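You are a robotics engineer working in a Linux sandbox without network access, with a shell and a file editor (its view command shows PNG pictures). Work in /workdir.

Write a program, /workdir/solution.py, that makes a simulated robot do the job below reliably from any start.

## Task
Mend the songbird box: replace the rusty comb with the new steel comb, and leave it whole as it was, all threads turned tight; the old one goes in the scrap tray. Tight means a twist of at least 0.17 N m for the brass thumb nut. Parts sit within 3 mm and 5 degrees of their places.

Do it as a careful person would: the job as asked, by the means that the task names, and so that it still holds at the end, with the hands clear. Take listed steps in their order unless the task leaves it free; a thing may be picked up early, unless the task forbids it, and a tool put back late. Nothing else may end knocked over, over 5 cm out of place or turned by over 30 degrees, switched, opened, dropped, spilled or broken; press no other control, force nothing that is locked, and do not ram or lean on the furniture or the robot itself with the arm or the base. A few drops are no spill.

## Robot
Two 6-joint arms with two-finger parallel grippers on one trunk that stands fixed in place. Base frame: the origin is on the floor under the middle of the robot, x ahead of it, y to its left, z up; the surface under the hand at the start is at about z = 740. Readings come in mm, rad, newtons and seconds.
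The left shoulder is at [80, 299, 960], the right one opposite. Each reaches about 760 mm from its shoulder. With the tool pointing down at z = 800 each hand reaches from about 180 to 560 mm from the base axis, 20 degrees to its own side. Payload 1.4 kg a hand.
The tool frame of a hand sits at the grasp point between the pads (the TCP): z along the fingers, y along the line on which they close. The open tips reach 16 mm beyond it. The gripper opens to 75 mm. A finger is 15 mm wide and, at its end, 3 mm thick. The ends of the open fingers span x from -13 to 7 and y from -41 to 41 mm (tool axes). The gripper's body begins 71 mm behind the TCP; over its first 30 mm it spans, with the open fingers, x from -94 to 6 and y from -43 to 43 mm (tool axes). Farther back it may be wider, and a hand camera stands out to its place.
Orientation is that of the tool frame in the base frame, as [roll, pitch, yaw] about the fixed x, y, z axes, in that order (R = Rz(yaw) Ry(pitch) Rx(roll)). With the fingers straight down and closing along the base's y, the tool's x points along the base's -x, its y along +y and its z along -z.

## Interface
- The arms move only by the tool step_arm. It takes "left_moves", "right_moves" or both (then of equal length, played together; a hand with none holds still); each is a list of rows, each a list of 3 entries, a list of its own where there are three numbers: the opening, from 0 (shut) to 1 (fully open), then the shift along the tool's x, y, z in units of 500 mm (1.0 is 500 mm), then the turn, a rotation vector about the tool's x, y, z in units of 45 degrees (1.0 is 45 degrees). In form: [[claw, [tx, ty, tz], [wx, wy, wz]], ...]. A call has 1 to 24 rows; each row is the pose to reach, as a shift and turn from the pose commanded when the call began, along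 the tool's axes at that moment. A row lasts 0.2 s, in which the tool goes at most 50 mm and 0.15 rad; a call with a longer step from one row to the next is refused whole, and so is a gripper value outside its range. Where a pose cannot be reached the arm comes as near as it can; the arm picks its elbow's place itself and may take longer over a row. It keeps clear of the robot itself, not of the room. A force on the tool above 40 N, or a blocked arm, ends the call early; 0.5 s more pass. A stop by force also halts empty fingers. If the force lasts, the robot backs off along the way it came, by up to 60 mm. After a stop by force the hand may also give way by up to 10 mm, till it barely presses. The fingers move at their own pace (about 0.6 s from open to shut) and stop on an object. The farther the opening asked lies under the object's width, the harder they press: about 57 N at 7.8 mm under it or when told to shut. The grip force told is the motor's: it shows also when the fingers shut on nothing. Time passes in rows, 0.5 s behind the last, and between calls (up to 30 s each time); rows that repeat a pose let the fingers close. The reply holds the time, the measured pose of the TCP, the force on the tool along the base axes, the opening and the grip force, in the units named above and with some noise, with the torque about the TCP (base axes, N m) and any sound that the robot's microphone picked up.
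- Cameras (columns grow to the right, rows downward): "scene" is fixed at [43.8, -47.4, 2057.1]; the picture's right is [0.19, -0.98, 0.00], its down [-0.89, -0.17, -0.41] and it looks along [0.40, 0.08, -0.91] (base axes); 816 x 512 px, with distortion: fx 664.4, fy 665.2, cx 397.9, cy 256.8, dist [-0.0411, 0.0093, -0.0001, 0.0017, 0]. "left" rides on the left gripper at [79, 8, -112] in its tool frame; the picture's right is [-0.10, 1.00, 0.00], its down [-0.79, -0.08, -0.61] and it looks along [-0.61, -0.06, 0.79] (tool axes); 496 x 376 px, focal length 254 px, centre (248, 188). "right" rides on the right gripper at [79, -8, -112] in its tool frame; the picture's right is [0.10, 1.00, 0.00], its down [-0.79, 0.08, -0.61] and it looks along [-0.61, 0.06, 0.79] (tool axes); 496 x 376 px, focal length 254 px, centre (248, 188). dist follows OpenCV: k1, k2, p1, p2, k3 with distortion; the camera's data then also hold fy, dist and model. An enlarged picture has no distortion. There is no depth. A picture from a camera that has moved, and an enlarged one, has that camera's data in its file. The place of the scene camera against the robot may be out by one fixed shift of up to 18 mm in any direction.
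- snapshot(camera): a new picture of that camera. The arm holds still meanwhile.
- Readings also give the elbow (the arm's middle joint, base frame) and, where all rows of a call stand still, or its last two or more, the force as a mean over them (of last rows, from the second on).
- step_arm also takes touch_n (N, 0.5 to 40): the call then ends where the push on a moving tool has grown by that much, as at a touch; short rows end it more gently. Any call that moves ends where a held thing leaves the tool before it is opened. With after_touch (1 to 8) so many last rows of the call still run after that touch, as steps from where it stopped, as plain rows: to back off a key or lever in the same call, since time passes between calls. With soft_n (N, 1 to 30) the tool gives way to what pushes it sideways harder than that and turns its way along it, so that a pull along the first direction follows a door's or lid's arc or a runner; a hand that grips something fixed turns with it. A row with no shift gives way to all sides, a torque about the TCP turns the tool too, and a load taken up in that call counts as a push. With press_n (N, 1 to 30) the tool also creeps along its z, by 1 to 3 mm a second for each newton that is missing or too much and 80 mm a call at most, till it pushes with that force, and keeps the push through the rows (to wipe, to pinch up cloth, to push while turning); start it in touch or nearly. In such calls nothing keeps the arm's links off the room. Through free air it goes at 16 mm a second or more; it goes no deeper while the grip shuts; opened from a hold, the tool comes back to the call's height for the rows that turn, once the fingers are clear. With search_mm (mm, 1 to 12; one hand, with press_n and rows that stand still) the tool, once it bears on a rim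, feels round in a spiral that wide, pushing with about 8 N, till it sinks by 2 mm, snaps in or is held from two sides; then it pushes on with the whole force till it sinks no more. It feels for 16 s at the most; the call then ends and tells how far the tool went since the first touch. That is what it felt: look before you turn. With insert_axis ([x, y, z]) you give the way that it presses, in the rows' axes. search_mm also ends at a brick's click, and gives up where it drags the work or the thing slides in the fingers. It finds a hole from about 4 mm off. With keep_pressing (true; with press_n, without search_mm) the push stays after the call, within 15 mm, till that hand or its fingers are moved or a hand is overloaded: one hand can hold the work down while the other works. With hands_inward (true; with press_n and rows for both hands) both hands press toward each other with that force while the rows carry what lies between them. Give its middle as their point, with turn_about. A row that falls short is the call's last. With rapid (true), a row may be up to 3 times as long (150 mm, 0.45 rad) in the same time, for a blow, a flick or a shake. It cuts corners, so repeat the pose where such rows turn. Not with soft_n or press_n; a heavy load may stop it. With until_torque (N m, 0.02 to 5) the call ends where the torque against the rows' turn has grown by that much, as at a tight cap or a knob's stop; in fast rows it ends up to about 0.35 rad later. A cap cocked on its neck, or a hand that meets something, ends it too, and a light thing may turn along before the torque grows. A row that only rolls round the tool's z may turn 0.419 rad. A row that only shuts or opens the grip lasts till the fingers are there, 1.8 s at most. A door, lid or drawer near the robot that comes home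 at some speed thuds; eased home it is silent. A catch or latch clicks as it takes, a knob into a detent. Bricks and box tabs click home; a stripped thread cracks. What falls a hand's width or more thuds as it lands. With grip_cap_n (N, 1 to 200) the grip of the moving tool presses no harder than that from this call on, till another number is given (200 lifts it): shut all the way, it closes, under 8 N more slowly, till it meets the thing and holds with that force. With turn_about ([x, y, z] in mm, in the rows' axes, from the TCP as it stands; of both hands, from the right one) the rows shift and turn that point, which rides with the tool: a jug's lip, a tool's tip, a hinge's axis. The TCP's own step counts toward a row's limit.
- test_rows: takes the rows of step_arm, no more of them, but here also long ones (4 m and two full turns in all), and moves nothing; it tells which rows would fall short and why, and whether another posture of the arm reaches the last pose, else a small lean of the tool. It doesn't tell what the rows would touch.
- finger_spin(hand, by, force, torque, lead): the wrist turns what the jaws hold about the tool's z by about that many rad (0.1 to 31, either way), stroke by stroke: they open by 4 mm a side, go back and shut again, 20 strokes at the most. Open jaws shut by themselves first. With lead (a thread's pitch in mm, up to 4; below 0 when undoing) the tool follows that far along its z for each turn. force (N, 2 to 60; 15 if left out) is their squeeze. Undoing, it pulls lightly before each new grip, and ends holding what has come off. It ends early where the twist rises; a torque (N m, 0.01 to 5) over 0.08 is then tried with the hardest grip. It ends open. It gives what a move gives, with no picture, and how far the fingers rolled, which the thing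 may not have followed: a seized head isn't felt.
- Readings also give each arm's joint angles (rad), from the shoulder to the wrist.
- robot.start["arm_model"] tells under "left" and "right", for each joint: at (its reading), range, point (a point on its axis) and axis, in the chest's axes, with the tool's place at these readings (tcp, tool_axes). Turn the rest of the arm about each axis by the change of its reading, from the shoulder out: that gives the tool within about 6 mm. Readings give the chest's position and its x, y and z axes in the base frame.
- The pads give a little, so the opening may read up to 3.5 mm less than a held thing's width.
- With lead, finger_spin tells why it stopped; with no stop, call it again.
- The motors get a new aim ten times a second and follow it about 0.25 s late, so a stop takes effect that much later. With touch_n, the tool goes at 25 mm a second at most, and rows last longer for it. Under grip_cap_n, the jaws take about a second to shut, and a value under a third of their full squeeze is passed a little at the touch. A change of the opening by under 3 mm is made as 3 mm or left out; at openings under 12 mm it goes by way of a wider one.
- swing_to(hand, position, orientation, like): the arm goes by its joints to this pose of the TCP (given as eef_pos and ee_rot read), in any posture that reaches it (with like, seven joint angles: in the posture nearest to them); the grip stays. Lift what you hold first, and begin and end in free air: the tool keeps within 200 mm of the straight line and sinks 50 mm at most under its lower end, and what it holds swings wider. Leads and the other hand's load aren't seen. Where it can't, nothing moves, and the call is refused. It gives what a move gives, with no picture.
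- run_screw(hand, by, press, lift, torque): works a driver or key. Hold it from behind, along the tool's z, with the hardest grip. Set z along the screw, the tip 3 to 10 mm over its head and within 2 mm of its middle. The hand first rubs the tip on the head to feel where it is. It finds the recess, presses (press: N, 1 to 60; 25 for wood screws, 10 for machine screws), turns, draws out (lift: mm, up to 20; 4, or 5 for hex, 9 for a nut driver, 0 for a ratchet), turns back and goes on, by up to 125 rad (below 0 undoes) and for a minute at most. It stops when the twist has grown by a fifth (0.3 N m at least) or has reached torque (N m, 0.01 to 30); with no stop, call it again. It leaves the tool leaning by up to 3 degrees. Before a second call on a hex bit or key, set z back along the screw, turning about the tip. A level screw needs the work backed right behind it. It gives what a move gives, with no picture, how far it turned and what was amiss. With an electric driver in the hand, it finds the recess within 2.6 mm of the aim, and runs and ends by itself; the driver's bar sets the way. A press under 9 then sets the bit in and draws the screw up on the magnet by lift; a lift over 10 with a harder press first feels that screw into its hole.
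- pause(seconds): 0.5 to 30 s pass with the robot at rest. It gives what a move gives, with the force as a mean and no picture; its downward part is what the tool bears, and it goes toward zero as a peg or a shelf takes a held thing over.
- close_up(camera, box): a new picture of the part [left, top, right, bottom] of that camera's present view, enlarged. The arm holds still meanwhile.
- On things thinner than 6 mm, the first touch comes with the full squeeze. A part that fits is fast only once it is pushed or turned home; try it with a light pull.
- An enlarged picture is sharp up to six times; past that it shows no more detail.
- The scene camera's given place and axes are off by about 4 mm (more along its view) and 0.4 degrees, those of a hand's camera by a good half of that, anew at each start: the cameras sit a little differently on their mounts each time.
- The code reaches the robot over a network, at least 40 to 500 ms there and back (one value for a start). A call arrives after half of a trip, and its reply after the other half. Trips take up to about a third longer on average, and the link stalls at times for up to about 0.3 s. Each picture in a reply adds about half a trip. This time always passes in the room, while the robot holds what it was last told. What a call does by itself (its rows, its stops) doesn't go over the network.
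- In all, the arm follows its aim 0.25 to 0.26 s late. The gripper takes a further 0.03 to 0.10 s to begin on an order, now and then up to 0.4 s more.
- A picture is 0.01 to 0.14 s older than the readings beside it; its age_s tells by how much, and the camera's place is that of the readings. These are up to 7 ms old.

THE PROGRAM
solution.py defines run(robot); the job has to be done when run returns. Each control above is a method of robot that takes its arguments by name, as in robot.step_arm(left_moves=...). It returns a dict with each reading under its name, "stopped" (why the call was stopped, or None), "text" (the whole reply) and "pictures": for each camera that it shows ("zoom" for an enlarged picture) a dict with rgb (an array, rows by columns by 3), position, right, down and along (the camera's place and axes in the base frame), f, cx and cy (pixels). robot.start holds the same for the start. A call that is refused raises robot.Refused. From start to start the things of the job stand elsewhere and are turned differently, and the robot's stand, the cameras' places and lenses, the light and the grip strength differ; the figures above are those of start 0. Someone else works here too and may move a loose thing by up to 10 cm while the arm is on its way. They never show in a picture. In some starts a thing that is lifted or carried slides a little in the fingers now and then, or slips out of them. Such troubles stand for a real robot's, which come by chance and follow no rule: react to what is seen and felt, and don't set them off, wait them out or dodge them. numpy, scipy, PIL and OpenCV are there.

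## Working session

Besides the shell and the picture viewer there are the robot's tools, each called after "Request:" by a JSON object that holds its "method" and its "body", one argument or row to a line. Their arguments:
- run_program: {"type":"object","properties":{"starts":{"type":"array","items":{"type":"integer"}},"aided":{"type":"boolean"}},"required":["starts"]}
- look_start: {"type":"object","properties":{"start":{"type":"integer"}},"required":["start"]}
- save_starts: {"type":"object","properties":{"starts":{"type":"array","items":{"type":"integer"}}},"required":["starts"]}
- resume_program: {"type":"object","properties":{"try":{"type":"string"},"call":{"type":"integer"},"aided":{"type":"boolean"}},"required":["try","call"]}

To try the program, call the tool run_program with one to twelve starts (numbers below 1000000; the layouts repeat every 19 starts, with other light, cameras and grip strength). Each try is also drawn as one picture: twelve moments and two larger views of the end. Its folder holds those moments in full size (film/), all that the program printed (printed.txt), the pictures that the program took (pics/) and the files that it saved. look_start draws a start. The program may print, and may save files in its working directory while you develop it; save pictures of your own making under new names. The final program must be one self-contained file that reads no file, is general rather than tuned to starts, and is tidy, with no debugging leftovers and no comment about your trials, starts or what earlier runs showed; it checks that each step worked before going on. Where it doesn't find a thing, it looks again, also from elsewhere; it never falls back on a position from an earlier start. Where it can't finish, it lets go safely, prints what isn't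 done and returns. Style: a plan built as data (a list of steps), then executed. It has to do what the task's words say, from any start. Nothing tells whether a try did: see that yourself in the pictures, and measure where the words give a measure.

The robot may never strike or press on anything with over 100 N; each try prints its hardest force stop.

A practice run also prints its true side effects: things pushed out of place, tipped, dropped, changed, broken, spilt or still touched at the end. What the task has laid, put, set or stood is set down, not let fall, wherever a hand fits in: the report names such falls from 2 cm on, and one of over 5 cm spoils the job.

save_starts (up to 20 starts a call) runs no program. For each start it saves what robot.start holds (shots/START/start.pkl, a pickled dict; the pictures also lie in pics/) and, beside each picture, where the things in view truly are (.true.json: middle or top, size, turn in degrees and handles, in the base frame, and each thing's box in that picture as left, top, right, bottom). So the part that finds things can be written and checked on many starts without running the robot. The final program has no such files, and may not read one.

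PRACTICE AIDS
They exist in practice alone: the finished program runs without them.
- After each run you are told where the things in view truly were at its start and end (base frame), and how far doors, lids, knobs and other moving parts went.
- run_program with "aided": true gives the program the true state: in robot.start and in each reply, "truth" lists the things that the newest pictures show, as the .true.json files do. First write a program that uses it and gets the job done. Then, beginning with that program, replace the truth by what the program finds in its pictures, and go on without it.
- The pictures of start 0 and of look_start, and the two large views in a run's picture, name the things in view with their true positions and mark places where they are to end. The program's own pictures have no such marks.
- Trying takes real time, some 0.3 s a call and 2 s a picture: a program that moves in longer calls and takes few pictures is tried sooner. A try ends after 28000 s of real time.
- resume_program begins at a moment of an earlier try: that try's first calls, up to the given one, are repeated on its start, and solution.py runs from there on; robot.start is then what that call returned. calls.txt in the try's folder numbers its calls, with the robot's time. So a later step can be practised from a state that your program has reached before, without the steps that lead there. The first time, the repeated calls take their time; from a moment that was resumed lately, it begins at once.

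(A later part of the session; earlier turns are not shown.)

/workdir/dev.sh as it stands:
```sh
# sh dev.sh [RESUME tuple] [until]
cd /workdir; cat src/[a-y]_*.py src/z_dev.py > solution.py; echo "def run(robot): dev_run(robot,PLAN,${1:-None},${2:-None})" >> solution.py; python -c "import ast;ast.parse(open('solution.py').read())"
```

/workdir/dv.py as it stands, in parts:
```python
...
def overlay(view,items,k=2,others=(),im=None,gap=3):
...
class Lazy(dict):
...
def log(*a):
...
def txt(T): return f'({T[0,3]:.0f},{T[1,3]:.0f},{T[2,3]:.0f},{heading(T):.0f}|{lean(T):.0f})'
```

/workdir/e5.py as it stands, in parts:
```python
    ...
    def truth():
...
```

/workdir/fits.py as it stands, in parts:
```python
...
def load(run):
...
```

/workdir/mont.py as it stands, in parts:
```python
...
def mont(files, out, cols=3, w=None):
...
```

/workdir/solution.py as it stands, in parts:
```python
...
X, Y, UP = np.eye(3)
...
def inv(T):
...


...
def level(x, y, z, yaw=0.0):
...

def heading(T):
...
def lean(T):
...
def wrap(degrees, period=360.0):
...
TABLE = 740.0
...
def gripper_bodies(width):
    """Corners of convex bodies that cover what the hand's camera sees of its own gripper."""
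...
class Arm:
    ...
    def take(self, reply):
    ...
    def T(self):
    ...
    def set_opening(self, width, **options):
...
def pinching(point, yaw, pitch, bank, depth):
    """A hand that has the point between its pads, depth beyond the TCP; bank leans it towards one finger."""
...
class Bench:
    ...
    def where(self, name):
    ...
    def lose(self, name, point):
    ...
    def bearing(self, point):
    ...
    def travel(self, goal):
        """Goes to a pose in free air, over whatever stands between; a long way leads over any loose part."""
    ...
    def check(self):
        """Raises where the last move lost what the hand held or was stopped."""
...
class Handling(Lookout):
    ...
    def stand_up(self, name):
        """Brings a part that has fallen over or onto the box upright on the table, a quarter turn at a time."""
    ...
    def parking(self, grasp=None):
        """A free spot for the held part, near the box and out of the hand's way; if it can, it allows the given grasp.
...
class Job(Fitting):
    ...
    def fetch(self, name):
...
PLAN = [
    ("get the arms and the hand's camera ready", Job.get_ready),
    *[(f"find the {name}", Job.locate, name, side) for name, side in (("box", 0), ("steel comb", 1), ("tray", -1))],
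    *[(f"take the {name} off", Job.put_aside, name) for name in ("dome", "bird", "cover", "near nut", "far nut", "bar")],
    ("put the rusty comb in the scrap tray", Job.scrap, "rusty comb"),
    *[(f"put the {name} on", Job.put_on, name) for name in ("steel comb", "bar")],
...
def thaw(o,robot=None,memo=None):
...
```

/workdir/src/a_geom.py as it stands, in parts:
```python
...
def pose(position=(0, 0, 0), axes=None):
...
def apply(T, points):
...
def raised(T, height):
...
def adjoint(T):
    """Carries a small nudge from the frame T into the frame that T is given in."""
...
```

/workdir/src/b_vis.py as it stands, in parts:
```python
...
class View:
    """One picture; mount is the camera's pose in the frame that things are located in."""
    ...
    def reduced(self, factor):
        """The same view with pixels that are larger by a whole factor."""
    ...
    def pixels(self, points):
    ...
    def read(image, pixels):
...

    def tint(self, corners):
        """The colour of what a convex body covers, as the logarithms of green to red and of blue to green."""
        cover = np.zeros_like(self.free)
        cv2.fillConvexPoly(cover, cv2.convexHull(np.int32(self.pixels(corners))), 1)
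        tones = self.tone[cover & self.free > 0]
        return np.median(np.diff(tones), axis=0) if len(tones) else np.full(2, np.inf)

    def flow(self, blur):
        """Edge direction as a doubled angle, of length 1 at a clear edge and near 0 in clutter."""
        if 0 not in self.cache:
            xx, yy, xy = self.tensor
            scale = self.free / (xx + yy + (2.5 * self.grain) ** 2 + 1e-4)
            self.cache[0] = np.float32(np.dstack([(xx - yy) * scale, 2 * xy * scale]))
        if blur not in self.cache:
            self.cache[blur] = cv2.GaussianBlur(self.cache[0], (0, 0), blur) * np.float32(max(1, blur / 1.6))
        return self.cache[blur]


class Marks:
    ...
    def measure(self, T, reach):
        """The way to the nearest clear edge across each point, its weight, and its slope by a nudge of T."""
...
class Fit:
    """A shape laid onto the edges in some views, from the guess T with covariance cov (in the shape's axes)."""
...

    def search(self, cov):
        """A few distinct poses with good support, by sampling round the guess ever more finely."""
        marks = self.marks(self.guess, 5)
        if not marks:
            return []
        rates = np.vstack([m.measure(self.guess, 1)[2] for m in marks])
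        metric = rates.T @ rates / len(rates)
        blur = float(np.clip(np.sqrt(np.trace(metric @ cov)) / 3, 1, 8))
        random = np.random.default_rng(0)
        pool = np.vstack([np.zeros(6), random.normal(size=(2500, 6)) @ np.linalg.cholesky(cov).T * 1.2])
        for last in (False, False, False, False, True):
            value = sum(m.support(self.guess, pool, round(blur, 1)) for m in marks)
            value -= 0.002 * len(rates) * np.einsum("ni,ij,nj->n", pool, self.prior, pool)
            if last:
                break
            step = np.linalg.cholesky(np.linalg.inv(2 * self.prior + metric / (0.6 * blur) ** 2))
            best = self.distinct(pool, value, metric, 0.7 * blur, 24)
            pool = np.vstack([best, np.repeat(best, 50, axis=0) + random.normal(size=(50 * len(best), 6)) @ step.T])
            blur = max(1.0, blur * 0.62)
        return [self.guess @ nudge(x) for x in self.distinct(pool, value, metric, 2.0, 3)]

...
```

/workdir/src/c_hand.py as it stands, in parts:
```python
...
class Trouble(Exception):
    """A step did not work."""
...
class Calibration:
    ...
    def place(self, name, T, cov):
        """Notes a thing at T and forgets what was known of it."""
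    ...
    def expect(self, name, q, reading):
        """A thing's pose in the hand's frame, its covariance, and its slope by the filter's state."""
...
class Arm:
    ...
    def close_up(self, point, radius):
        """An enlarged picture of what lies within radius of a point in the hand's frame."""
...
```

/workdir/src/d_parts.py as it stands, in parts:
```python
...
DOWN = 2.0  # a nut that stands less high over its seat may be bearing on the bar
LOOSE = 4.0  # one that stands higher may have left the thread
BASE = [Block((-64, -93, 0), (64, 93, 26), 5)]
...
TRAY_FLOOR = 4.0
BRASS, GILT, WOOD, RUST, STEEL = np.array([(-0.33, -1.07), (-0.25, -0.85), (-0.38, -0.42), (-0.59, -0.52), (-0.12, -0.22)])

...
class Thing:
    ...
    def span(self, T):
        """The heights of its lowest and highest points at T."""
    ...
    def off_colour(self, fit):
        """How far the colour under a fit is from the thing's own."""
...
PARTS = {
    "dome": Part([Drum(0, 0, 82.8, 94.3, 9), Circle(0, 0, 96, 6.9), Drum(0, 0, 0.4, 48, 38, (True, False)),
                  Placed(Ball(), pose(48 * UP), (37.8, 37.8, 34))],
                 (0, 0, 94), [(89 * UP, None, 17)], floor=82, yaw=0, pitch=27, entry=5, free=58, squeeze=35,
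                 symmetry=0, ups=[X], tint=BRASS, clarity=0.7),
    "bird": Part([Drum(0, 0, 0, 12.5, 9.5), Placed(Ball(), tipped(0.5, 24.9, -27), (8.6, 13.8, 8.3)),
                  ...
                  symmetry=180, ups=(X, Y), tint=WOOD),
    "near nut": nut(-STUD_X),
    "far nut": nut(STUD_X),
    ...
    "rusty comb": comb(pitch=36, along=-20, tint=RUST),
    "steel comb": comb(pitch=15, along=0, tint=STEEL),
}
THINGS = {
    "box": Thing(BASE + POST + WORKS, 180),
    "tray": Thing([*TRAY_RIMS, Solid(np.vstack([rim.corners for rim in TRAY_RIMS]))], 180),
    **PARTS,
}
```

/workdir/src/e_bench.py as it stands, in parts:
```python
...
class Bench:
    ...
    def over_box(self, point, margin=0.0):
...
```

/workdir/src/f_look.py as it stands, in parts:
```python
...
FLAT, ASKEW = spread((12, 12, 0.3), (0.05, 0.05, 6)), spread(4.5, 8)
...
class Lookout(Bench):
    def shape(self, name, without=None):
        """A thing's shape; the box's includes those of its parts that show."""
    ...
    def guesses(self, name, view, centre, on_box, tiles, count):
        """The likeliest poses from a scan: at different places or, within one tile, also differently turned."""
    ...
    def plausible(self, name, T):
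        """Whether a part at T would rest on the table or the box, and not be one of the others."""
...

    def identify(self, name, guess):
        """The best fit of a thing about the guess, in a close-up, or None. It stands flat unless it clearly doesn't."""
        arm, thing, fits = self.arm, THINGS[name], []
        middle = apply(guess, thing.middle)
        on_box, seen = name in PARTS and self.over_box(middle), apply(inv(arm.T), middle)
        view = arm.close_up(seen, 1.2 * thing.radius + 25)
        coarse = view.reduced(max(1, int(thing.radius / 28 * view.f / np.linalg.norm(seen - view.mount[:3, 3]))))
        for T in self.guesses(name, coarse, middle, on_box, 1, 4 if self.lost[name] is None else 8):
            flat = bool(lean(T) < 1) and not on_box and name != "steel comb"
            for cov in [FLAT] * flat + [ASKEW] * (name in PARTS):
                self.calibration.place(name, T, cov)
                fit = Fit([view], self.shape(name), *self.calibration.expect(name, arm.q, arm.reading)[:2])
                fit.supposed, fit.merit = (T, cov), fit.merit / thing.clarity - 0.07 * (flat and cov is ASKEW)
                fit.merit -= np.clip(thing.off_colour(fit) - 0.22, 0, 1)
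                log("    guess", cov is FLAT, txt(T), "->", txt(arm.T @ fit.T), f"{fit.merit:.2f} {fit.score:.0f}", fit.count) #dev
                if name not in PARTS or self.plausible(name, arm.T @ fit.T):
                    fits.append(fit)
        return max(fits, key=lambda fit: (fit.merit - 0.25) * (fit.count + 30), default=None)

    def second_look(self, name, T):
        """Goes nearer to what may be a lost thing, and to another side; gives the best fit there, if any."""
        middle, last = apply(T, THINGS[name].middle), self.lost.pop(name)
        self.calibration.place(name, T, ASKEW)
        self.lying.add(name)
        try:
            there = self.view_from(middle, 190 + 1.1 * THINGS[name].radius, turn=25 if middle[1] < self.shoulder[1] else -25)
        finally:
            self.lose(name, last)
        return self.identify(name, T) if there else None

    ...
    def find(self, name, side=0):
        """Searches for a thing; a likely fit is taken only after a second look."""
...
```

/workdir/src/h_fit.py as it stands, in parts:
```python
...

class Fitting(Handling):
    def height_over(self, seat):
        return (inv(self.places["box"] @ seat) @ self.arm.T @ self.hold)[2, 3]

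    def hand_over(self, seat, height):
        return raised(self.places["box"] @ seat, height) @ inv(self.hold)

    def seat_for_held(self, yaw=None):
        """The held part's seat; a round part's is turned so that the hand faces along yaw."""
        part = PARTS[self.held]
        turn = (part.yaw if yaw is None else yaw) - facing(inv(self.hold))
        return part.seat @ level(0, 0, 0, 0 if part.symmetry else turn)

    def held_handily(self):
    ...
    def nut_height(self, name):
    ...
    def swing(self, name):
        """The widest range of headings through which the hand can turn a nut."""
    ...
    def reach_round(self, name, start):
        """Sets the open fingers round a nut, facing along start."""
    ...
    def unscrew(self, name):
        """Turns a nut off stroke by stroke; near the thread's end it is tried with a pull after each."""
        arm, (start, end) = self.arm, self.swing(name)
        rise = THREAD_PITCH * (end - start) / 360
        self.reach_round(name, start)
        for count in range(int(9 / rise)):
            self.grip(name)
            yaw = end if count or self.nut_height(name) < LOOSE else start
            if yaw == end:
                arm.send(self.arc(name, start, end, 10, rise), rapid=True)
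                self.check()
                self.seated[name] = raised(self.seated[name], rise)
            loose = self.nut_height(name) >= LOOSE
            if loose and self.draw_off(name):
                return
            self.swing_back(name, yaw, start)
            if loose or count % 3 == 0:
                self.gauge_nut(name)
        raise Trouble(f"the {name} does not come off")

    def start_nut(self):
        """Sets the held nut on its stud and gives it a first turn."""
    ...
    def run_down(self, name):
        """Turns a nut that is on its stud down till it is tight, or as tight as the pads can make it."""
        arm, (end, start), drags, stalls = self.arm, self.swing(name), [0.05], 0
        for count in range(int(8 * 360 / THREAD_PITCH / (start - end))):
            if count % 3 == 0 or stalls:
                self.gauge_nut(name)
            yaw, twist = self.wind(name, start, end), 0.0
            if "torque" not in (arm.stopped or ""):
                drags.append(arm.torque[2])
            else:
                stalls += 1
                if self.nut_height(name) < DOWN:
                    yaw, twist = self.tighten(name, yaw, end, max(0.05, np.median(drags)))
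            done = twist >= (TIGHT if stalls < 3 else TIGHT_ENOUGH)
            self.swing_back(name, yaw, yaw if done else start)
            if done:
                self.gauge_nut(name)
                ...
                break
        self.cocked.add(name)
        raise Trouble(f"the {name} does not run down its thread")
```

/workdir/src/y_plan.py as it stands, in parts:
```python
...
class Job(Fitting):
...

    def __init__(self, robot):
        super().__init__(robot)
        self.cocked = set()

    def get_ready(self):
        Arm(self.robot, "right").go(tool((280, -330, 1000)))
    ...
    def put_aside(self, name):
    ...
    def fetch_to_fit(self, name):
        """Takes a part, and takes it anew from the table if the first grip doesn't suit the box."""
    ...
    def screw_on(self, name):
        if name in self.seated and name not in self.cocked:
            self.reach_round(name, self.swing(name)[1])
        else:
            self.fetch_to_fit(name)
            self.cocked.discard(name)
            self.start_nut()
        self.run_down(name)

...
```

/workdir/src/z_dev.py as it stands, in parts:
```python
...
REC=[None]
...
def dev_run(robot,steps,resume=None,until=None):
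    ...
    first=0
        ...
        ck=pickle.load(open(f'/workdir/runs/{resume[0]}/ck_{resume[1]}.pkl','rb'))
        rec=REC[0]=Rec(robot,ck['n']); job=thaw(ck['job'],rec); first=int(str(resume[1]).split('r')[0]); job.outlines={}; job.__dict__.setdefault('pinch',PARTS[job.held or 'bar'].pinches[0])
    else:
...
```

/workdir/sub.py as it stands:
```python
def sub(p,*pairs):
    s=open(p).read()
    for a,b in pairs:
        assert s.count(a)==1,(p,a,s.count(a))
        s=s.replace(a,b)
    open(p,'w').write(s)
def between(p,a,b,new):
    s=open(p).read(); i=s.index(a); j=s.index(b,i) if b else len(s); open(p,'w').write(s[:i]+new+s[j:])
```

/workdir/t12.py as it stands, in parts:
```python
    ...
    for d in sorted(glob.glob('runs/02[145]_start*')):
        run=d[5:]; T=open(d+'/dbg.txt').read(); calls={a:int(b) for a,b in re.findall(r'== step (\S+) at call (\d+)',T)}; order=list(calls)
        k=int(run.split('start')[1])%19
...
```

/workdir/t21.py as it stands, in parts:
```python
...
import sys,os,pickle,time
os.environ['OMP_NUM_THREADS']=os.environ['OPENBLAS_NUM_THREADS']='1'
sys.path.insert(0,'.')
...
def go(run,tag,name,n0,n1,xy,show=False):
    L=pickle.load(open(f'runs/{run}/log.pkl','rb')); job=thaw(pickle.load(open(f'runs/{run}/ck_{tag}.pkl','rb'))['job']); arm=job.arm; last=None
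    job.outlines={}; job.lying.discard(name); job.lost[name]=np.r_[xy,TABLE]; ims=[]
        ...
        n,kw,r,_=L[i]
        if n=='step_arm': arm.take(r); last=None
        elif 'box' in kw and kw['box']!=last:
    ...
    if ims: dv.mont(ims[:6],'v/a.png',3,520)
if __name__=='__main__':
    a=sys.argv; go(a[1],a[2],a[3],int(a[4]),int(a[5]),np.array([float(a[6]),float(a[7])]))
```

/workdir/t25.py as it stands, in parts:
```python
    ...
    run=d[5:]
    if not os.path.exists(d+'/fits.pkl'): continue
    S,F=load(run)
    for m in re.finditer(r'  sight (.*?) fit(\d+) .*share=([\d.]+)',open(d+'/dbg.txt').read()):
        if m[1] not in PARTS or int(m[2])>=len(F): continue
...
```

```bash
cd /workdir; python - <<'EOF'
from sub import sub,between
between('src/b_vis.py','    def tint(self, corners):','    def flow(self, blur):','''    def tint(self, corners):
        """The shares of red and blue in the colour of what a convex body covers."""
        cover = np.zeros_like(self.free)
        cv2.fillConvexPoly(cover, cv2.convexHull(np.int32(self.pixels(corners))), 1)
        colours = self.rgb[cover & self.free > 0]
        colour = np.median(colours, axis=0) if len(colours) else np.zeros(3)
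        return colour[::2] / max(colour.sum(), 1)

''')
sub('src/d_parts.py',('np.array([(-0.33, -1.07), (-0.25, -0.85), (-0.38, -0.42), (-0.59, -0.52), (-0.12, -0.22)])','(0.57, 0.05), (0.54, 0.07), (0.51, 0.16), (0.65, 0.08), (0.4, 0.26)'))
sub('src/f_look.py',('np.clip(thing.off_colour(fit) - 0.22, 0, 1)','max(0.0, 4 * thing.off_colour(fit) - 0.25)'))
EOF
sh dev.sh; python t21.py 025_start120 14r480 "near nut" 480 520 447 -32 | grep -v guess;  python t21.py 026_start128 17r645 "dome" 645 690 385 62 | grep '=>'
cat > t26.py <<'EOF'
"identify on logged true sights of upright lying parts (first look of each approach / after set-down)"
import sys,glob,os,re
os.environ['OMP_NUM_THREADS']=os.environ['OPENBLAS_NUM_THREADS']='1'
sys.path.insert(0,'.')
import solution as S
from solution import *
import dv
cv2.setNumThreads(1)
S.log=lambda *a:None
def go(run):
    out=[]; d='runs/'+run
    if not os.path.exists(d+'/fits.pkl'): return []
    L=pickle.load(open(d+'/log.pkl','rb')); T=open(d+'/dbg.txt').read(); calls={a:int(b) for a,b in re.findall(r'== step (\S+) at call (\d+)',T)}; order=list(calls)
    for tag,name in (('11','steel comb'),('12','bar'),('13','far nut'),('14','near nut'),('16','bird'),('15','cover'),('17','dome')):
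        if tag not in calls or order.index(tag)+1>=len(order) or 'r' in order[order.index(tag)+1]: continue
        job=thaw(pickle.load(open(d+f'/ck_{tag}.pkl','rb'))['job']); arm=job.arm; job.outlines={}; was=job.where(name); job.lose(name,was[:3,3])
        for i in range(calls[tag]+1,calls[tag]+12):
            n,kw,r,_=L[i]
            if n=='step_arm': arm.take(r)
            else:
                p=dv.Lazy(list(r['pics'].values())[0],run=run); view=View(p,arm.mount,gripper_bodies(arm.width)); arm.close_up=lambda *a:view
                f=job.identify(name,level(*was[:2,3]+5,TABLE)); W=f and arm.T@f.T
                out.append((name,run,f and round(f.merit,2),txt(was),f and txt(W),f and bool(np.linalg.norm(W[:3,3]-was[:3,3])<8 and lean(inv(was)@W)<8 and abs(wrap(heading(inv(was)@W),PARTS[name].symmetry or 1))<10))); break
    return out
if __name__=='__main__':
    import multiprocessing as mp
    with mp.Pool(2) as P: R=[x for o in P.map(go,[d[5:] for d in sorted(glob.glob('runs/02[56]_start*'))],1) for x in o]
    for n in PARTS:
        r=[x for x in R if x[0]==n]
        if r: print(n,len(r),'ok',sum(bool(x[-1]) for x in r),np.percentile([x[2] for x in r if x[-1]],[0,10,50,100]).round(2)); [print('   ',*x[1:]) for x in r if not x[-1]]
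EOF
time python t26.py
```

```text
call 486 f 1344 grain 0.01
  => ('(456,-28,753,20|90)', np.float64(0.63)) 1.6s
call 494 f 1514 grain 0.01
  => ('(456,-29,750,20|90)', np.float64(0.63)) 1.4s
call 502 f 1222 grain 0.009
  => ('(457,-31,751,20|89)', np.float64(0.6)) 1.3s
call 513 f 1514 grain 0.008
  => ('(454,-27,751,20|90)', np.float64(0.47)) 1.5s
call 518 f 1514 grain 0.007
  => ('(456,-29,751,20|90)', np.float64(0.52)) 1.5s
  => ('(386,63,740,-0|0)', np.float64(0.76)) 0.8s
  => ('(386,63,740,-0|0)', np.float64(0.75)) 0.8s
  => ('(386,63,740,-0|0)', np.float64(0.79)) 0.7s
  => ('(386,63,740,-0|0)', np.float64(0.74)) 0.7s
  => ('(387,60,740,0|0)', np.float64(0.56)) 0.8s
  => ('(385,62,740,-0|0)', np.float64(0.57)) 0.8s
  => ('(386,62,740,-0|0)', np.float64(0.53)) 0.7s
  => ('(385,62,740,-0|0)', np.float64(0.59)) 0.8s
  => ('(385,62,740,-0|0)', np.float64(0.57)) 0.8s
  => ('(387,60,740,-0|0)', np.float64(0.56)) 0.8s
  => ('(388,59,741,-0|2)', np.float64(0.55)) 0.8s
  => ('(386,61,740,-0|0)', np.float64(0.49)) 0.8s
  => ('(388,61,740,0|0)', np.float64(0.54)) 0.8s
  => ('(387,61,740,-0|0)', np.float64(0.49)) 0.7s
  => ('(387,61,740,-0|0)', np.float64(0.48)) 0.8s
dome 12 ok 12 [0.55 0.55 0.64 0.77]
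bird 18 ok 18 [0.48 0.56 0.61 0.68]
cover 18 ok 18 [0.52 0.58 0.64 0.69]
near nut 16 ok 16 [0.46 0.57 0.66 0.78]
far nut 18 ok 17 [0.53 0.58 0.63 0.8 ]
    026_start135 0.65 (346,-33,740,-4|0) (348,-33,758,63|180) False
bar 18 ok 15 [0.56 0.57 0.66 0.78]
    025_start116 0.63 (317,298,740,-29|0) (319,308,756,-46|92) False
    025_start121 0.55 (420,-61,740,-15|0) (417,-61,757,-176|90) False
    026_start133 0.57 (393,-64,740,-48|0) (399,-56,753,-62|91) False
steel comb 16 ok 13 [0.54 0.61 0.7  0.78]
    025_start125 0.66 (636,393,745,-169|18) (637,393,756,6|168) False
    026_start127 0.61 (557,367,745,72|9) (558,370,752,-97|176) False
    026_start133 0.59 (635,393,747,-41|1) (635,394,759,153|179) False
real	1m26.439s
user	2m44.052s
sys	0m1.537s
```

```bash
cd /workdir; python - <<'EOF'
from sub import sub,between
between('src/f_look.py','    def identify(self, name, guess):','    def second_look','''    def identify(self, name, guess):
        """The best fit of a thing about the guess, in a close-up, or None.

        It lies flat on the table and the right way up, unless the picture clearly shows otherwise.
        """
        arm, thing, fits = self.arm, THINGS[name], []
        middle = apply(guess, thing.middle)
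        on_box, seen = name in PARTS and self.over_box(middle), apply(inv(arm.T), middle)
        view = arm.close_up(seen, 1.2 * thing.radius + 25)
        coarse = view.reduced(max(1, int(thing.radius / 28 * view.f / np.linalg.norm(seen - view.mount[:3, 3]))))
        for T in self.guesses(name, coarse, middle, on_box, 1, 4 if self.lost[name] is None else 8):
            tip = adjoint(pose(axes=T[:3, :3].T))
            for cov in [tip @ FLAT @ tip.T] * (not on_box) + [ASKEW] * (name in PARTS):
                if cov is not ASKEW:
                    T = raised(T, TABLE - thing.span(T)[0])
                self.calibration.place(name, T, cov)
                fit = Fit([view], self.shape(name), *self.calibration.expect(name, arm.q, arm.reading)[:2])
                fit.supposed, fit.merit = (T, cov), fit.merit / thing.clarity - max(0.0, 4 * thing.off_colour(fit) - 0.25)
                fit.evidence = (fit.merit - 0.33 - 0.04 * (cov is ASKEW) - 0.03 * (lean(T) > 1)) * (fit.count + 30)
                log("    guess", cov is not ASKEW, txt(T), "->", txt(arm.T @ fit.T), f"{fit.merit:.2f} {fit.evidence:.0f}", fit.count) #dev
                if name not in PARTS or self.plausible(name, arm.T @ fit.T):
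                    fits.append(fit)
        return max(fits, key=lambda fit: fit.evidence, default=None)

''')
EOF
sh dev.sh; cat > t27.py <<'EOF'
from t26 import *
import t26
S.log=lambda *a:(print(*a) if float(a[5].split()[0])>0.42 else None)
for run,tag,name in (('026_start135','13','far nut'),('025_start116','12','bar'),('025_start121','12','bar'),('026_start133','12','bar'),('025_start125','11','steel comb'),('026_start127','11','steel comb'),('026_start133','11','steel comb')):
    d='runs/'+run; L=pickle.load(open(d+'/log.pkl','rb')); T=open(d+'/dbg.txt').read(); calls={a:int(b) for a,b in re.findall(r'== step (\S+) at call (\d+)',T)}
    job=thaw(pickle.load(open(d+f'/ck_{tag}.pkl','rb'))['job']); arm=job.arm; job.outlines={}; was=job.where(name); job.lose(name,was[:3,3]); print(run,name,txt(was))
    for i in range(calls[tag]+1,calls[tag]+12):
        n,kw,r,_=L[i]
        if n=='step_arm': arm.take(r)
        else:
            p=dv.Lazy(list(r['pics'].values())[0],run=run); view=View(p,arm.mount,gripper_bodies(arm.width)); arm.close_up=lambda *a:view
            f=job.identify(name,level(*was[:2,3]+5,TABLE)); globals().setdefault('ims',[]).append(dv.overlay(view,[(f.shape,f.T)],k=3)); break
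dv.mont(ims,'v/a.png',3,640)
EOF
python t27.py
```

```text
026_start135 far nut (346,-33,740,-4|0)
    guess True (349,-32,740,0|0) -> (348,-33,740,-0|0) 0.67 117 316
    guess False (349,-32,740,0|0) -> (348,-33,740,-0|0) 0.68 108 317
    guess True (349,-34,754,0|180) -> (348,-33,757,89|180) 0.62 137 505
    guess False (349,-34,754,0|180) -> (348,-33,758,63|180) 0.65 136 506
025_start116 bar (317,298,740,-29|0)
    guess False (319,309,748,-25|90) -> (319,308,756,-46|92) 0.63 110 438
    guess False (315,301,748,152|90) -> (315,300,754,169|88) 0.63 105 434
    guess True (320,298,740,-28|0) -> (319,299,738,-28|0) 0.72 133 309
    guess False (320,298,740,-28|0) -> (320,299,738,-28|0) 0.75 129 306
    guess False (314,291,748,145|90) -> (316,292,748,166|94) 0.59 86 413
    guess False (323,294,748,-39|90) -> (322,299,746,-43|86) 0.58 80 409
    guess False (328,313,748,-11|90) -> (326,305,744,-40|92) 0.63 97 399
    guess False (330,304,748,173|90) -> (323,296,742,165|88) 0.61 89 396
025_start121 bar (420,-61,740,-15|0)
    guess True (415,-59,748,166|90) -> (416,-61,748,165|90) 0.45 29 307
    guess False (415,-59,748,166|90) -> (417,-61,757,-176|90) 0.55 72 438
    guess True (420,-50,748,-11|90) -> (426,-54,748,-15|90) 0.44 26 298
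    guess False (420,-50,748,-11|90) -> (419,-52,747,-39|90) 0.55 67 422
    guess True (423,-62,740,-14|0) -> (420,-61,741,-15|0) 0.60 93 315
    guess False (423,-62,740,-14|0) -> (421,-61,738,-15|3) 0.62 86 309
    guess False (417,-70,748,159|90) -> (415,-68,751,-174|96) 0.52 40 310
026_start133 bar (393,-64,740,-48|0)
    guess True (400,-54,748,-46|90) -> (400,-58,748,-47|90) 0.43 23 304
    guess False (400,-54,748,-46|90) -> (399,-56,753,-62|91) 0.57 79 434
    guess True (397,-64,748,138|90) -> (394,-64,748,133|90) 0.43 24 306
    guess False (397,-64,748,138|90) -> (393,-63,752,147|89) 0.57 76 429
    guess True (396,-64,740,-48|0) -> (395,-63,740,-48|0) 0.62 99 315
    guess False (396,-64,740,-48|0) -> (395,-64,739,-48|1) 0.71 117 311
    guess False (408,-65,748,152|90) -> (397,-66,745,143|89) 0.54 59 405
    guess False (412,-57,748,-25|90) -> (403,-60,745,-58|91) 0.54 60 413
    guess False (388,-61,748,159|90) -> (391,-61,750,159|90) 0.48 36 430
025_start125 steel comb (636,393,745,-169|18)
    guess False (637,391,753,0|180) -> (637,393,756,7|168) 0.65 161 605
    guess False (633,391,740,11|0) -> (638,393,743,11|3) 0.55 116 602
    guess False (637,391,740,-173|0) -> (636,396,745,-169|18) 0.73 204 533
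    guess True (633,391,753,0|180) -> (637,393,756,134|180) 0.45 51 526
    guess False (633,391,753,0|180) -> (637,393,756,-174|168) 0.57 107 602
    guess False (638,415,740,4|0) -> (643,417,733,12|18) 0.49 67 531
026_start127 steel comb (557,367,745,72|9)
    guess True (552,365,753,0|180) -> (556,366,754,-117|180) 0.54 118 622
    guess False (552,365,753,0|180) -> (556,368,757,-60|172) 0.67 170 606
    guess True (556,369,740,74|0) -> (557,369,740,72|0) 0.44 61 525
    guess False (556,369,740,74|0) -> (558,368,745,72|10) 0.71 160 439
    guess True (575,358,753,0|180) -> (557,369,753,-87|180) 0.47 62 533
    guess False (575,358,753,0|180) -> (577,363,744,9|163) 0.49 53 561
026_start133 steel comb (635,393,747,-41|1)
    guess True (637,393,740,-39|0) -> (636,393,745,-41|0) 0.65 152 442
    guess False (637,393,740,-39|0) -> (636,393,745,-41|0) 0.70 158 443
    guess False (634,395,740,138|0) -> (636,394,745,139|1) 0.58 137 626
    guess True (634,395,753,0|180) -> (636,393,757,-169|180) 0.50 88 599
    guess False (634,395,753,0|180) -> (635,394,759,-35|179) 0.58 117 606
    guess True (634,397,753,0|180) -> (636,393,757,16|180) 0.48 66 519
    guess False (634,397,753,0|180) -> (635,394,759,150|179) 0.54 76 525
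    guess True (619,378,753,0|180) -> (636,393,757,166|180) 0.49 83 599
    guess False (627,374,740,145|0) -> (631,368,731,139|15) 0.46 52 549
```

View /workdir/v/a.png

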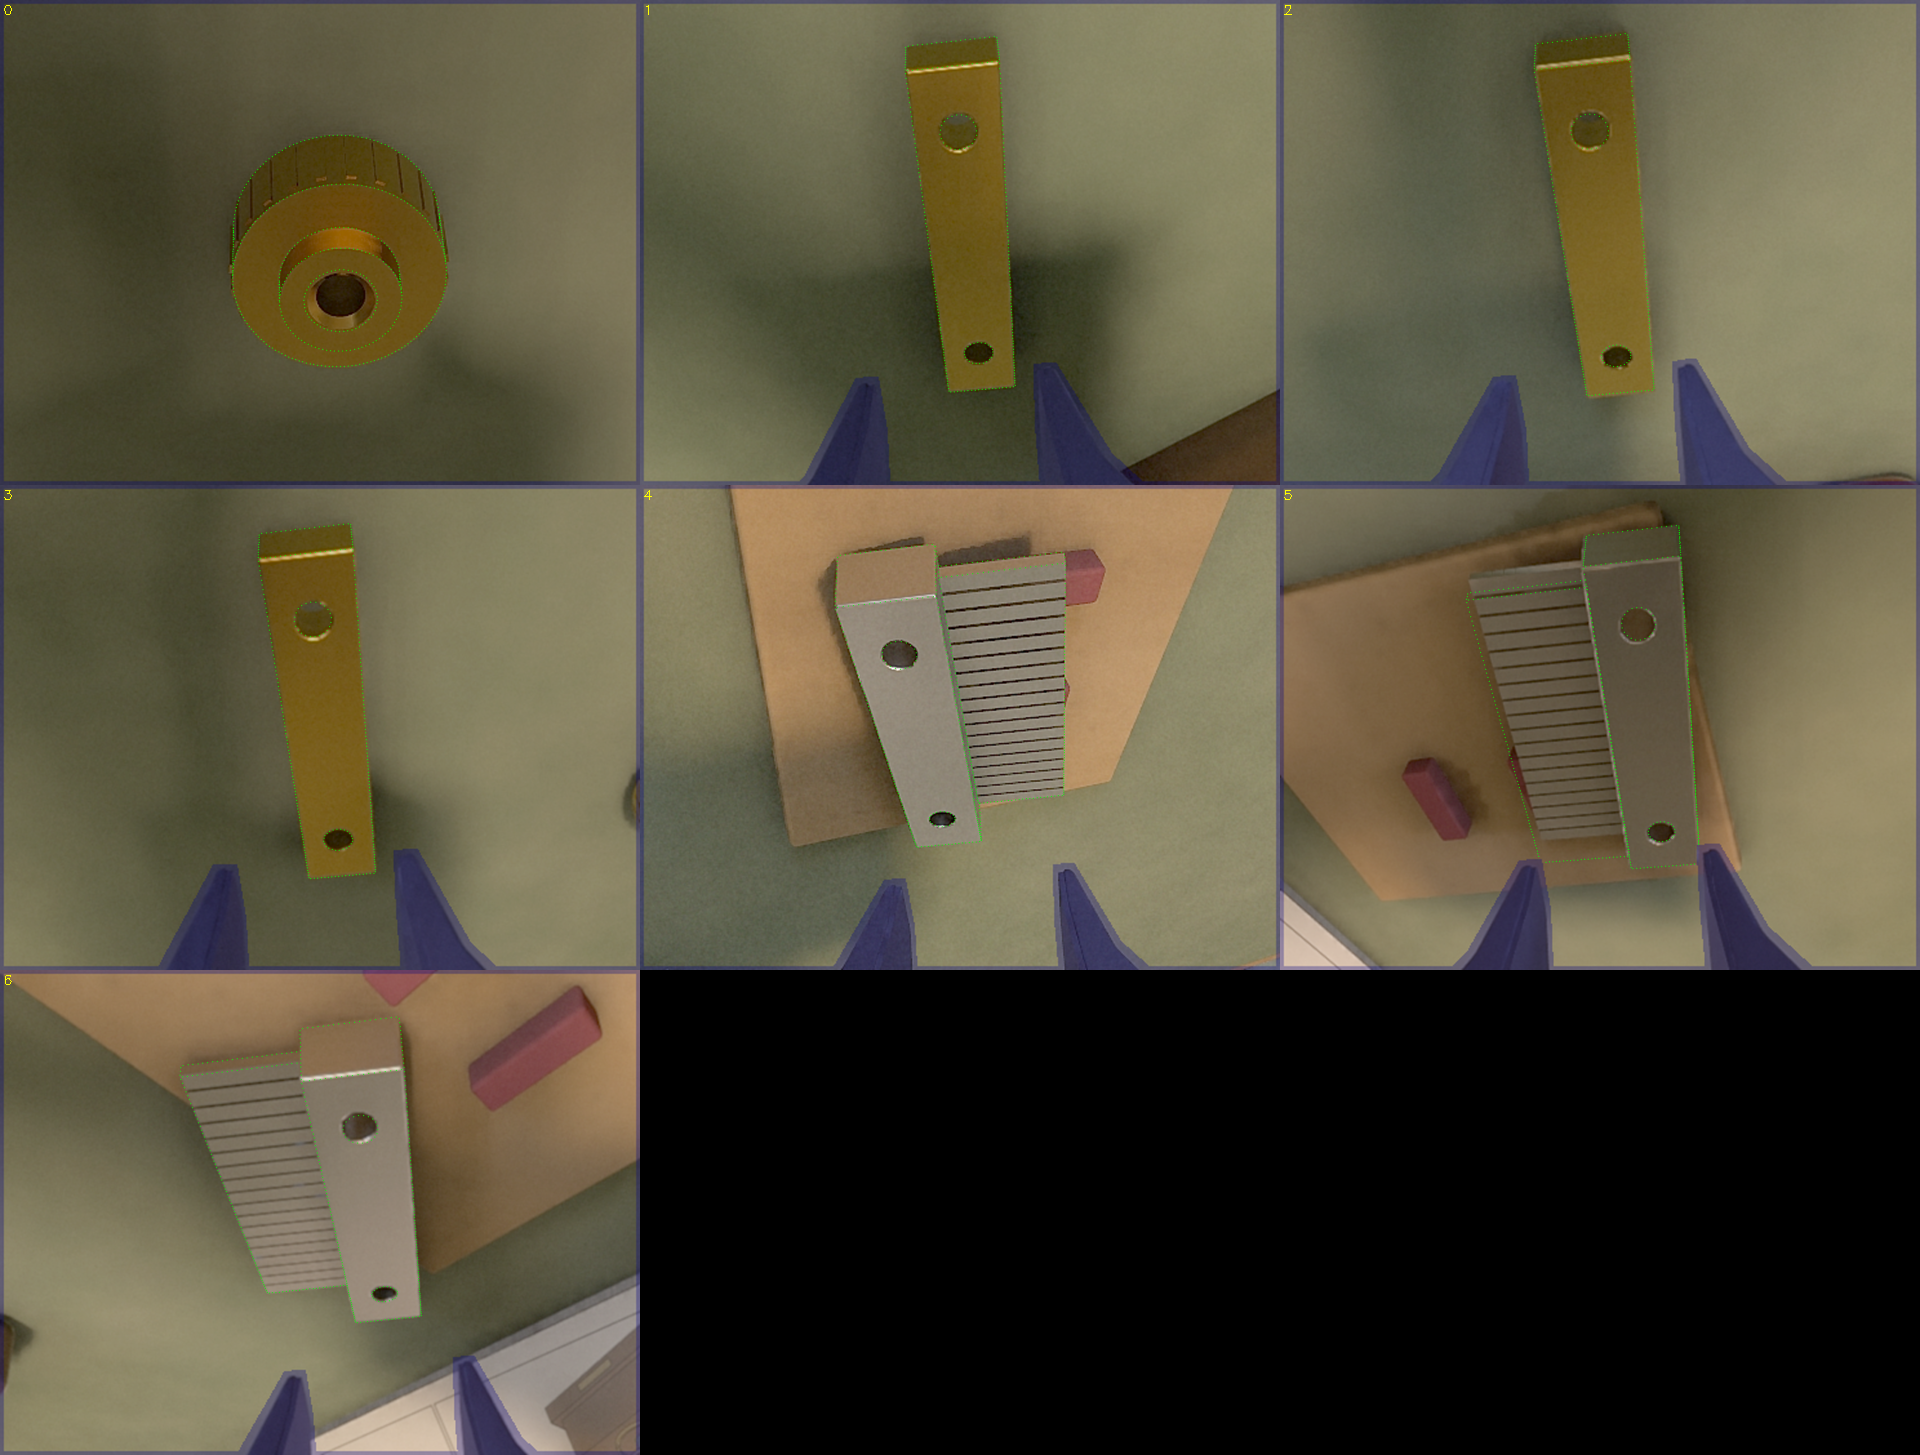

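```bash
cd /workdir; grep "nut height" runs/026_start135/dbg.txt | tail -12 | tr '\n' ' '; echo; for r in runs/02[456]*; do echo $r $(awk '/== step 1[34] /{s=$3} /== step 1[45] /{printf "%s ", h} /nut height/{h=$3}' $r/dbg.txt); done | awk 'NF>1' | tr '\n' ';'
python - <<'EOF'
from sub import sub,between
sub('src/b_vis.py',('''    def search(self, cov):''','''    def evidence(self):
        """The support with each stretch of the picture counted once, by which quite different poses compare."""
        total = 0.0
        for marks in self.marks(self.T, 2):
            offset, weight, _ = marks.measure(self.T, 2)
            cells = np.unique(marks.view.pixels(apply(self.T, marks.points)) // 5, axis=0, return_inverse=True)[1].ravel()
            total += (np.bincount(cells, weight * np.exp(-offset ** 2) - 0.3) / np.bincount(cells)).sum()
        return total

    def search(self, cov):'''))
sub('src/f_look.py',('''                fit.evidence = (fit.merit - 0.33 - 0.04 * (cov is ASKEW) - 0.03 * (lean(T) > 1)) * (fit.count + 30)
''','''                fit.weight = fit.evidence() * (0.85 if cov is ASKEW else 1) * (0.93 if lean(T) > 1 else 1)
'''),('{fit.evidence:.0f}','{fit.weight:.0f}'),
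('''        return max(fits, key=lambda fit: fit.evidence, default=None)''','''        close = [fit for fit in fits if all(fit.merit > other.merit - 0.15 for other in fits)]
        return max(close, key=lambda fit: fit.weight, default=None)'''))
EOF
sh dev.sh; python t27.py | awk '!/guess/ || $(NF-2)>0.55'; python t21.py 024_start107 14r451 "near nut" 451 466 358 171 | awk '!/guess/ || $(NF-2)>0.45'
```

```text
    nut height 4.54     nut height 1.36     nut height 0.32     nut height -0.73     nut height -1.78     nut height -2.73     nut height -3.67     nut height 5.03     nut height 3.77     nut height 2.45     nut height 1.26     nut height 0.35 
runs/024_start107 -0.07 -4.02;runs/024_start108 0.19 -0.07;runs/024_start110 -0.72 0.32;runs/024_start113 0.80 0.77;runs/025_start116 0.17 -0.41;runs/025_start118 -0.85 -0.67;runs/025_start120 0.11;runs/025_start121 -0.55 -0.52;runs/025_start122 -0.46 0.21;runs/025_start123 -0.52 -0.06;runs/025_start124 -0.10 0.18;runs/025_start125 0.21 -0.06;runs/026_start126 -0.58 0.08;runs/026_start127 0.55 0.12;runs/026_start128 -0.87 -0.06;runs/026_start129 0.09 -0.42;runs/026_start130 0.17 -0.21;runs/026_start131 0.42 -0.20;runs/026_start132 1.03 1.01;runs/026_start133 -0.22 -0.34;runs/026_start134 0.22 -0.51;runs/026_start135 -3.67 0.35;runs/026_start136 1.24 0.69;runs/026_start137 0.41;026_start135 far nut (346,-33,740,-4|0)
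    guess True (349,-32,740,0|0) -> (348,-33,740,-0|0) 0.67 91 316
    guess False (349,-32,740,0|0) -> (348,-33,740,-0|0) 0.68 82 317
    guess True (349,-34,754,0|180) -> (348,-33,757,89|180) 0.62 115 505
    guess False (349,-34,754,0|180) -> (348,-33,758,63|180) 0.65 103 506
025_start116 bar (317,298,740,-29|0)
    guess False (319,309,748,-25|90) -> (319,308,756,-46|92) 0.63 29 438
    guess False (315,301,748,152|90) -> (315,300,754,169|88) 0.63 30 434
    guess True (320,298,740,-28|0) -> (319,299,738,-28|0) 0.72 100 309
    guess False (320,298,740,-28|0) -> (320,299,738,-28|0) 0.75 89 306
    guess False (314,291,748,145|90) -> (316,292,748,166|94) 0.59 28 413
    guess False (323,294,748,-39|90) -> (322,299,746,-43|86) 0.58 22 409
    guess False (328,313,748,-11|90) -> (326,305,744,-40|92) 0.63 29 399
    guess False (330,304,748,173|90) -> (323,296,742,165|88) 0.61 24 396
025_start121 bar (420,-61,740,-15|0)
    guess True (423,-62,740,-14|0) -> (420,-61,741,-15|0) 0.60 79 315
    guess False (423,-62,740,-14|0) -> (421,-61,738,-15|3) 0.62 71 309
026_start133 bar (393,-64,740,-48|0)
    guess False (400,-54,748,-46|90) -> (399,-56,753,-62|91) 0.57 27 434
    guess False (397,-64,748,138|90) -> (393,-63,752,147|89) 0.57 26 429
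    guess True (396,-64,740,-48|0) -> (395,-63,740,-48|0) 0.62 79 315
    guess False (396,-64,740,-48|0) -> (395,-64,739,-48|1) 0.71 87 311
025_start125 steel comb (636,393,745,-169|18)
    guess False (637,391,753,0|180) -> (637,393,756,7|168) 0.65 66 605
    guess False (637,391,740,-173|0) -> (636,396,745,-169|18) 0.73 127 533
    guess False (633,391,753,0|180) -> (637,393,756,-174|168) 0.57 44 602
026_start127 steel comb (557,367,745,72|9)
    guess False (552,365,753,0|180) -> (556,368,757,-60|172) 0.67 77 606
    guess False (556,369,740,74|0) -> (558,368,745,72|10) 0.71 124 439
026_start133 steel comb (635,393,747,-41|1)
    guess True (637,393,740,-39|0) -> (636,393,745,-41|0) 0.65 117 442
    guess False (637,393,740,-39|0) -> (636,393,745,-41|0) 0.70 105 443
    guess False (634,395,740,138|0) -> (636,394,745,139|1) 0.58 45 626
    guess False (634,395,753,0|180) -> (635,394,759,-35|179) 0.58 42 606
call 457 f 1430 grain 0.029
    guess True (359,172,740,0|0) -> (359,172,740,0|0) 0.64 54 192
    guess False (359,172,740,0|0) -> (359,172,740,-0|0) 0.64 47 192
    guess True (361,170,754,0|180) -> (360,171,755,-55|180) 0.54 59 296
    guess False (361,170,754,0|180) -> (359,172,757,145|180) 0.59 56 301
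  => ('(360,171,755,-55|180)', np.float64(0.54)) 2.0s
call 459 f 787 grain 0.023
    guess True (357,170,740,0|0) -> (358,170,738,0|0) 0.50 40 191
    guess False (357,170,740,0|0) -> (360,169,736,0|0) 0.68 48 190
    guess True (361,169,754,0|180) -> (360,170,754,-102|180) 0.64 72 301
    guess False (361,169,754,0|180) -> (360,170,754,-126|180) 0.65 61 301
  => ('(360,170,754,-102|180)', np.float64(0.64)) 2.1s
call 462 f 1383 grain 0.032
    guess True (359,172,740,0|0) -> (358,172,739,0|0) 0.62 54 191
    guess False (359,172,740,0|0) -> (359,172,739,0|0) 0.64 48 191
    guess True (359,172,754,0|180) -> (360,172,755,-78|180) 0.57 62 296
    guess False (359,172,754,0|180) -> (359,172,756,-125|180) 0.59 56 299
  => ('(360,172,755,-78|180)', np.float64(0.57)) 1.9s
call 464 f 787 grain 0.022
    guess False (357,170,740,0|0) -> (360,170,736,0|0) 0.61 45 190
    guess True (361,170,754,0|180) -> (360,170,754,-112|180) 0.59 66 299
    guess False (361,170,754,0|180) -> (360,170,754,-143|180) 0.60 58 301
  => ('(360,170,754,-112|180)', np.float64(0.59)) 2.0s
call 466 f 1176 grain 0.028
    guess True (359,172,740,0|0) -> (360,171,737,0|0) 0.59 85 328
    guess False (359,172,740,0|0) -> (361,171,736,-0|0) 0.64 75 326
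    guess True (361,170,754,0|180) -> (360,171,754,-171|180) 0.59 104 517
    guess False (361,170,754,0|180) -> (360,171,754,-177|180) 0.60 89 517
  => ('(360,171,754,-171|180)', np.float64(0.59)) 2.0s
```

```bash
cd /workdir; python - <<'EOF'
from sub import sub,between
sub('src/h_fit.py',
('''            yaw = end if count or self.nut_height(name) < LOOSE else start
''','''            yaw = end if count or self.nut_height(name) < LOOSE else start
'''),
('''            loose = self.nut_height(name) >= LOOSE
''','''            loose = self.nut_height(name) >= LOOSE or name in self.amiss
'''),
('''                if self.nut_height(name) < DOWN:
                    arm.go(raised(arm.T, 30), pace=8)''','''                if -SUNK < self.nut_height(name) < DOWN:
                    arm.go(raised(arm.T, 30), pace=8)'''),
('''        self.cocked.add(name)
        raise Trouble(f"the {name} does not run down its thread")''','''        self.amiss.add(name)
        raise Trouble(f"the {name} does not come tight at its seat")'''),
('''class Fitting(Handling):
''','''class Fitting(Handling):
    def __init__(self, robot):
        super().__init__(robot)
        self.amiss = set()  # nuts that are on their studs the wrong way

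'''),
('for count in range(int(9 / rise)):','for count in range(int((5 + max(0.0, LOOSE - self.nut_height(name))) / rise)):'))
sub('src/d_parts.py',('LOOSE = 4.0  #','SUNK = 2.5  # one that comes tight this far under its seat is upside down\nLOOSE = 4.0  #'))
sub('src/y_plan.py',('''    def __init__(self, robot):
        super().__init__(robot)
        self.cocked = set()

''',''),
('''        if name in self.seated and name not in self.cocked:
            self.reach_round(name, self.swing(name)[1])
        else:
            self.fetch_to_fit(name)
            self.cocked.discard(name)
            self.start_nut()''','''        if name in self.amiss:
            self.put_aside(name)
            self.amiss.remove(name)
            self.lose(name, self.where(name)[:3, 3])
            self.find(name)
        if name in self.seated:
            self.reach_round(name, self.swing(name)[1])
        else:
            self.fetch_to_fit(name)
            self.start_nut()'''))
sub('src/z_dev.py',("job.outlines={}; job.__dict__.setdefault('pinch'","job.outlines={}; job.__dict__.setdefault('amiss',set()); job.__dict__.setdefault('pinch'"))
EOF
sh dev.sh; time python t26.py
```

```text
dome 12 ok 12 [0.55 0.62 0.7  0.77]
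bird 18 ok 18 [0.48 0.55 0.59 0.68]
cover 18 ok 18 [0.52 0.58 0.64 0.7 ]
near nut 16 ok 16 [0.46 0.57 0.66 0.78]
far nut 18 ok 17 [0.53 0.59 0.64 0.8 ]
    026_start135 0.62 (346,-33,740,-4|0) (348,-33,757,89|180) False
bar 18 ok 18 [0.58 0.61 0.68 0.78]
steel comb 16 ok 16 [0.51 0.58 0.71 0.78]
real	2m14.450s
user	4m12.342s
sys	0m2.718s
```

```bash
cd /workdir; cat > e8.py <<'EOF'

# practice only: lets parts fall, to exercise the search and the righting
def told(name):
    key={'dome':'dome','bird':'bird','cover':'cover','bar':'bar','steel comb':'steel','rusty comb':'rusty','near nut':'nut','far nut':'nut'}[name]
    return [(t['name'],np.round(t.get('centre',t.get('top',0))).tolist(),np.round(t.get('size',0)).tolist(),t.get('yaw')) for t in REC[0].truth.values() if key in t['name']]
def fall(name,where,pitch=None,bank=0):
    state=[0]
    def act(job):
        arm=job.arm; part=PARTS[name]
        if not state[0]:
            job.fetch(name); state[0]=1
            if where[0]=='box': goal=apply(job.places['box'],where[1:])
            else: goal=np.r_[job.parking()[:2,3],TABLE+where[1]]
            hand=pinching(goal+part.grip*UP,job.bearing(goal) if where[0]!='box' else part.yaw/2,part.pitch if pitch is None else pitch,bank,0)
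            job.travel(hand); arm.set_opening(arm.width+14); arm.set_opening(0); job.check()
        log('   BELIEF',name,txt(job.where(name)),'TRUTH',told(name))
        job.stand_up(name)
        log('   AFTER',name,txt(job.where(name)),'TRUTH',told(name))
    return (f'fall {name} {where} {pitch} {bank}',act)
def run(robot):
    k=int(abs(robot.start['left_eef_pos'][0])*10)%4
    P=dict((s[0],s) for s in PLAN)
    steps=PLAN[:4]+[P['take the dome off'],fall('bird',('box',20-15*k,-40+25*k,150)),fall('bird',('table',70),bank=15-10*k),P['take the cover off'],
        fall('steel comb',('table',90),pitch=40,bank=(35,-35,20,-20)[k]),fall('steel comb',('box',-10,60-35*k,140)),fall('bird',('box',-25,30-25*k,140)),
        fall('dome',('table',40),pitch=50),P['put the cover on'],P['put the bird on'],P['put the dome on'],PLAN[-1]]
    dev_run(robot,steps,RESUME,None)
RESUME=None
EOF
cat src/[a-y]_*.py src/z_dev.py e8.py > solution.py; python -c "import solution"; python - <<'EOF'
import json,glob
j=json.load(open(sorted(glob.glob('shots/3/pics/*scene.true.json'))[0])); print(str(j)[:1500])
EOF
```

```text
{'time_s': 0.0, 'things': [{'name': 'songbird box', 'centre': [530.0, 140.0, 800.0], 'size': [186.0, 128.0, 121.0], 'yaw': -90.0, 'tilt': 0, 'foot_top_z': [740.0, 861.0], 'box': [369, 249, 494, 321]}, {'name': 'steel comb', 'centre': [631.0, 363.0, 752.0], 'size': [41.0, 78.0, 13.0], 'yaw': 15.0, 'tilt': 0, 'foot_top_z': [746.0, 759.0], 'box': [310, 170, 354, 194]}, {'name': 'walnut cover', 'centre': [530.0, 140.0, 808.0], 'size': [164.0, 106.0, 84.0], 'yaw': -90.0, 'tilt': 0, 'foot_top_z': [766.0, 850.0], 'box': [374, 208, 492, 310]}, {'name': 'clear dome', 'centre': [530.0, 140.0, 882.0], 'size': [76.0, 76.0, 96.0], 'yaw': -90.0, 'tilt': 0, 'foot_top_z': [834.0, 930.0], 'box':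 [410, 216, 460, 274]}, {'name': 'yellow bird', 'centre': [530.0, 144.0, 871.0], 'size': [42.0, 19.0, 41.0], 'yaw': -90.0, 'tilt': 0, 'foot_top_z': [851.0, 892.0], 'box': [419, 237, 448, 253]}, {'name': 'scrap tray', 'top': [604.0, -71.0, 744.0], 'size': [100.0, 120.0], 'yaw': -71.0}, {'name': 'scrap tray', 'centre': [604.0, -71.0, 751.0], 'size': [110.0, 130.0, 22.0], 'yaw': -71.0, 'tilt': 0, 'foot_top_z': [740.0, 762.0], 'box': [526, 232, 596, 307]}]}
```

```bash
cd /workdir; sed -i "s/np.round(t.get('size',0)).tolist(),t.get('yaw'))/t.get('yaw'),t.get('tilt'))/" e8.py; cat src/[a-y]_*.py src/z_dev.py e8.py > solution.py; python -c "import solution"
```

```text
(no output)
```

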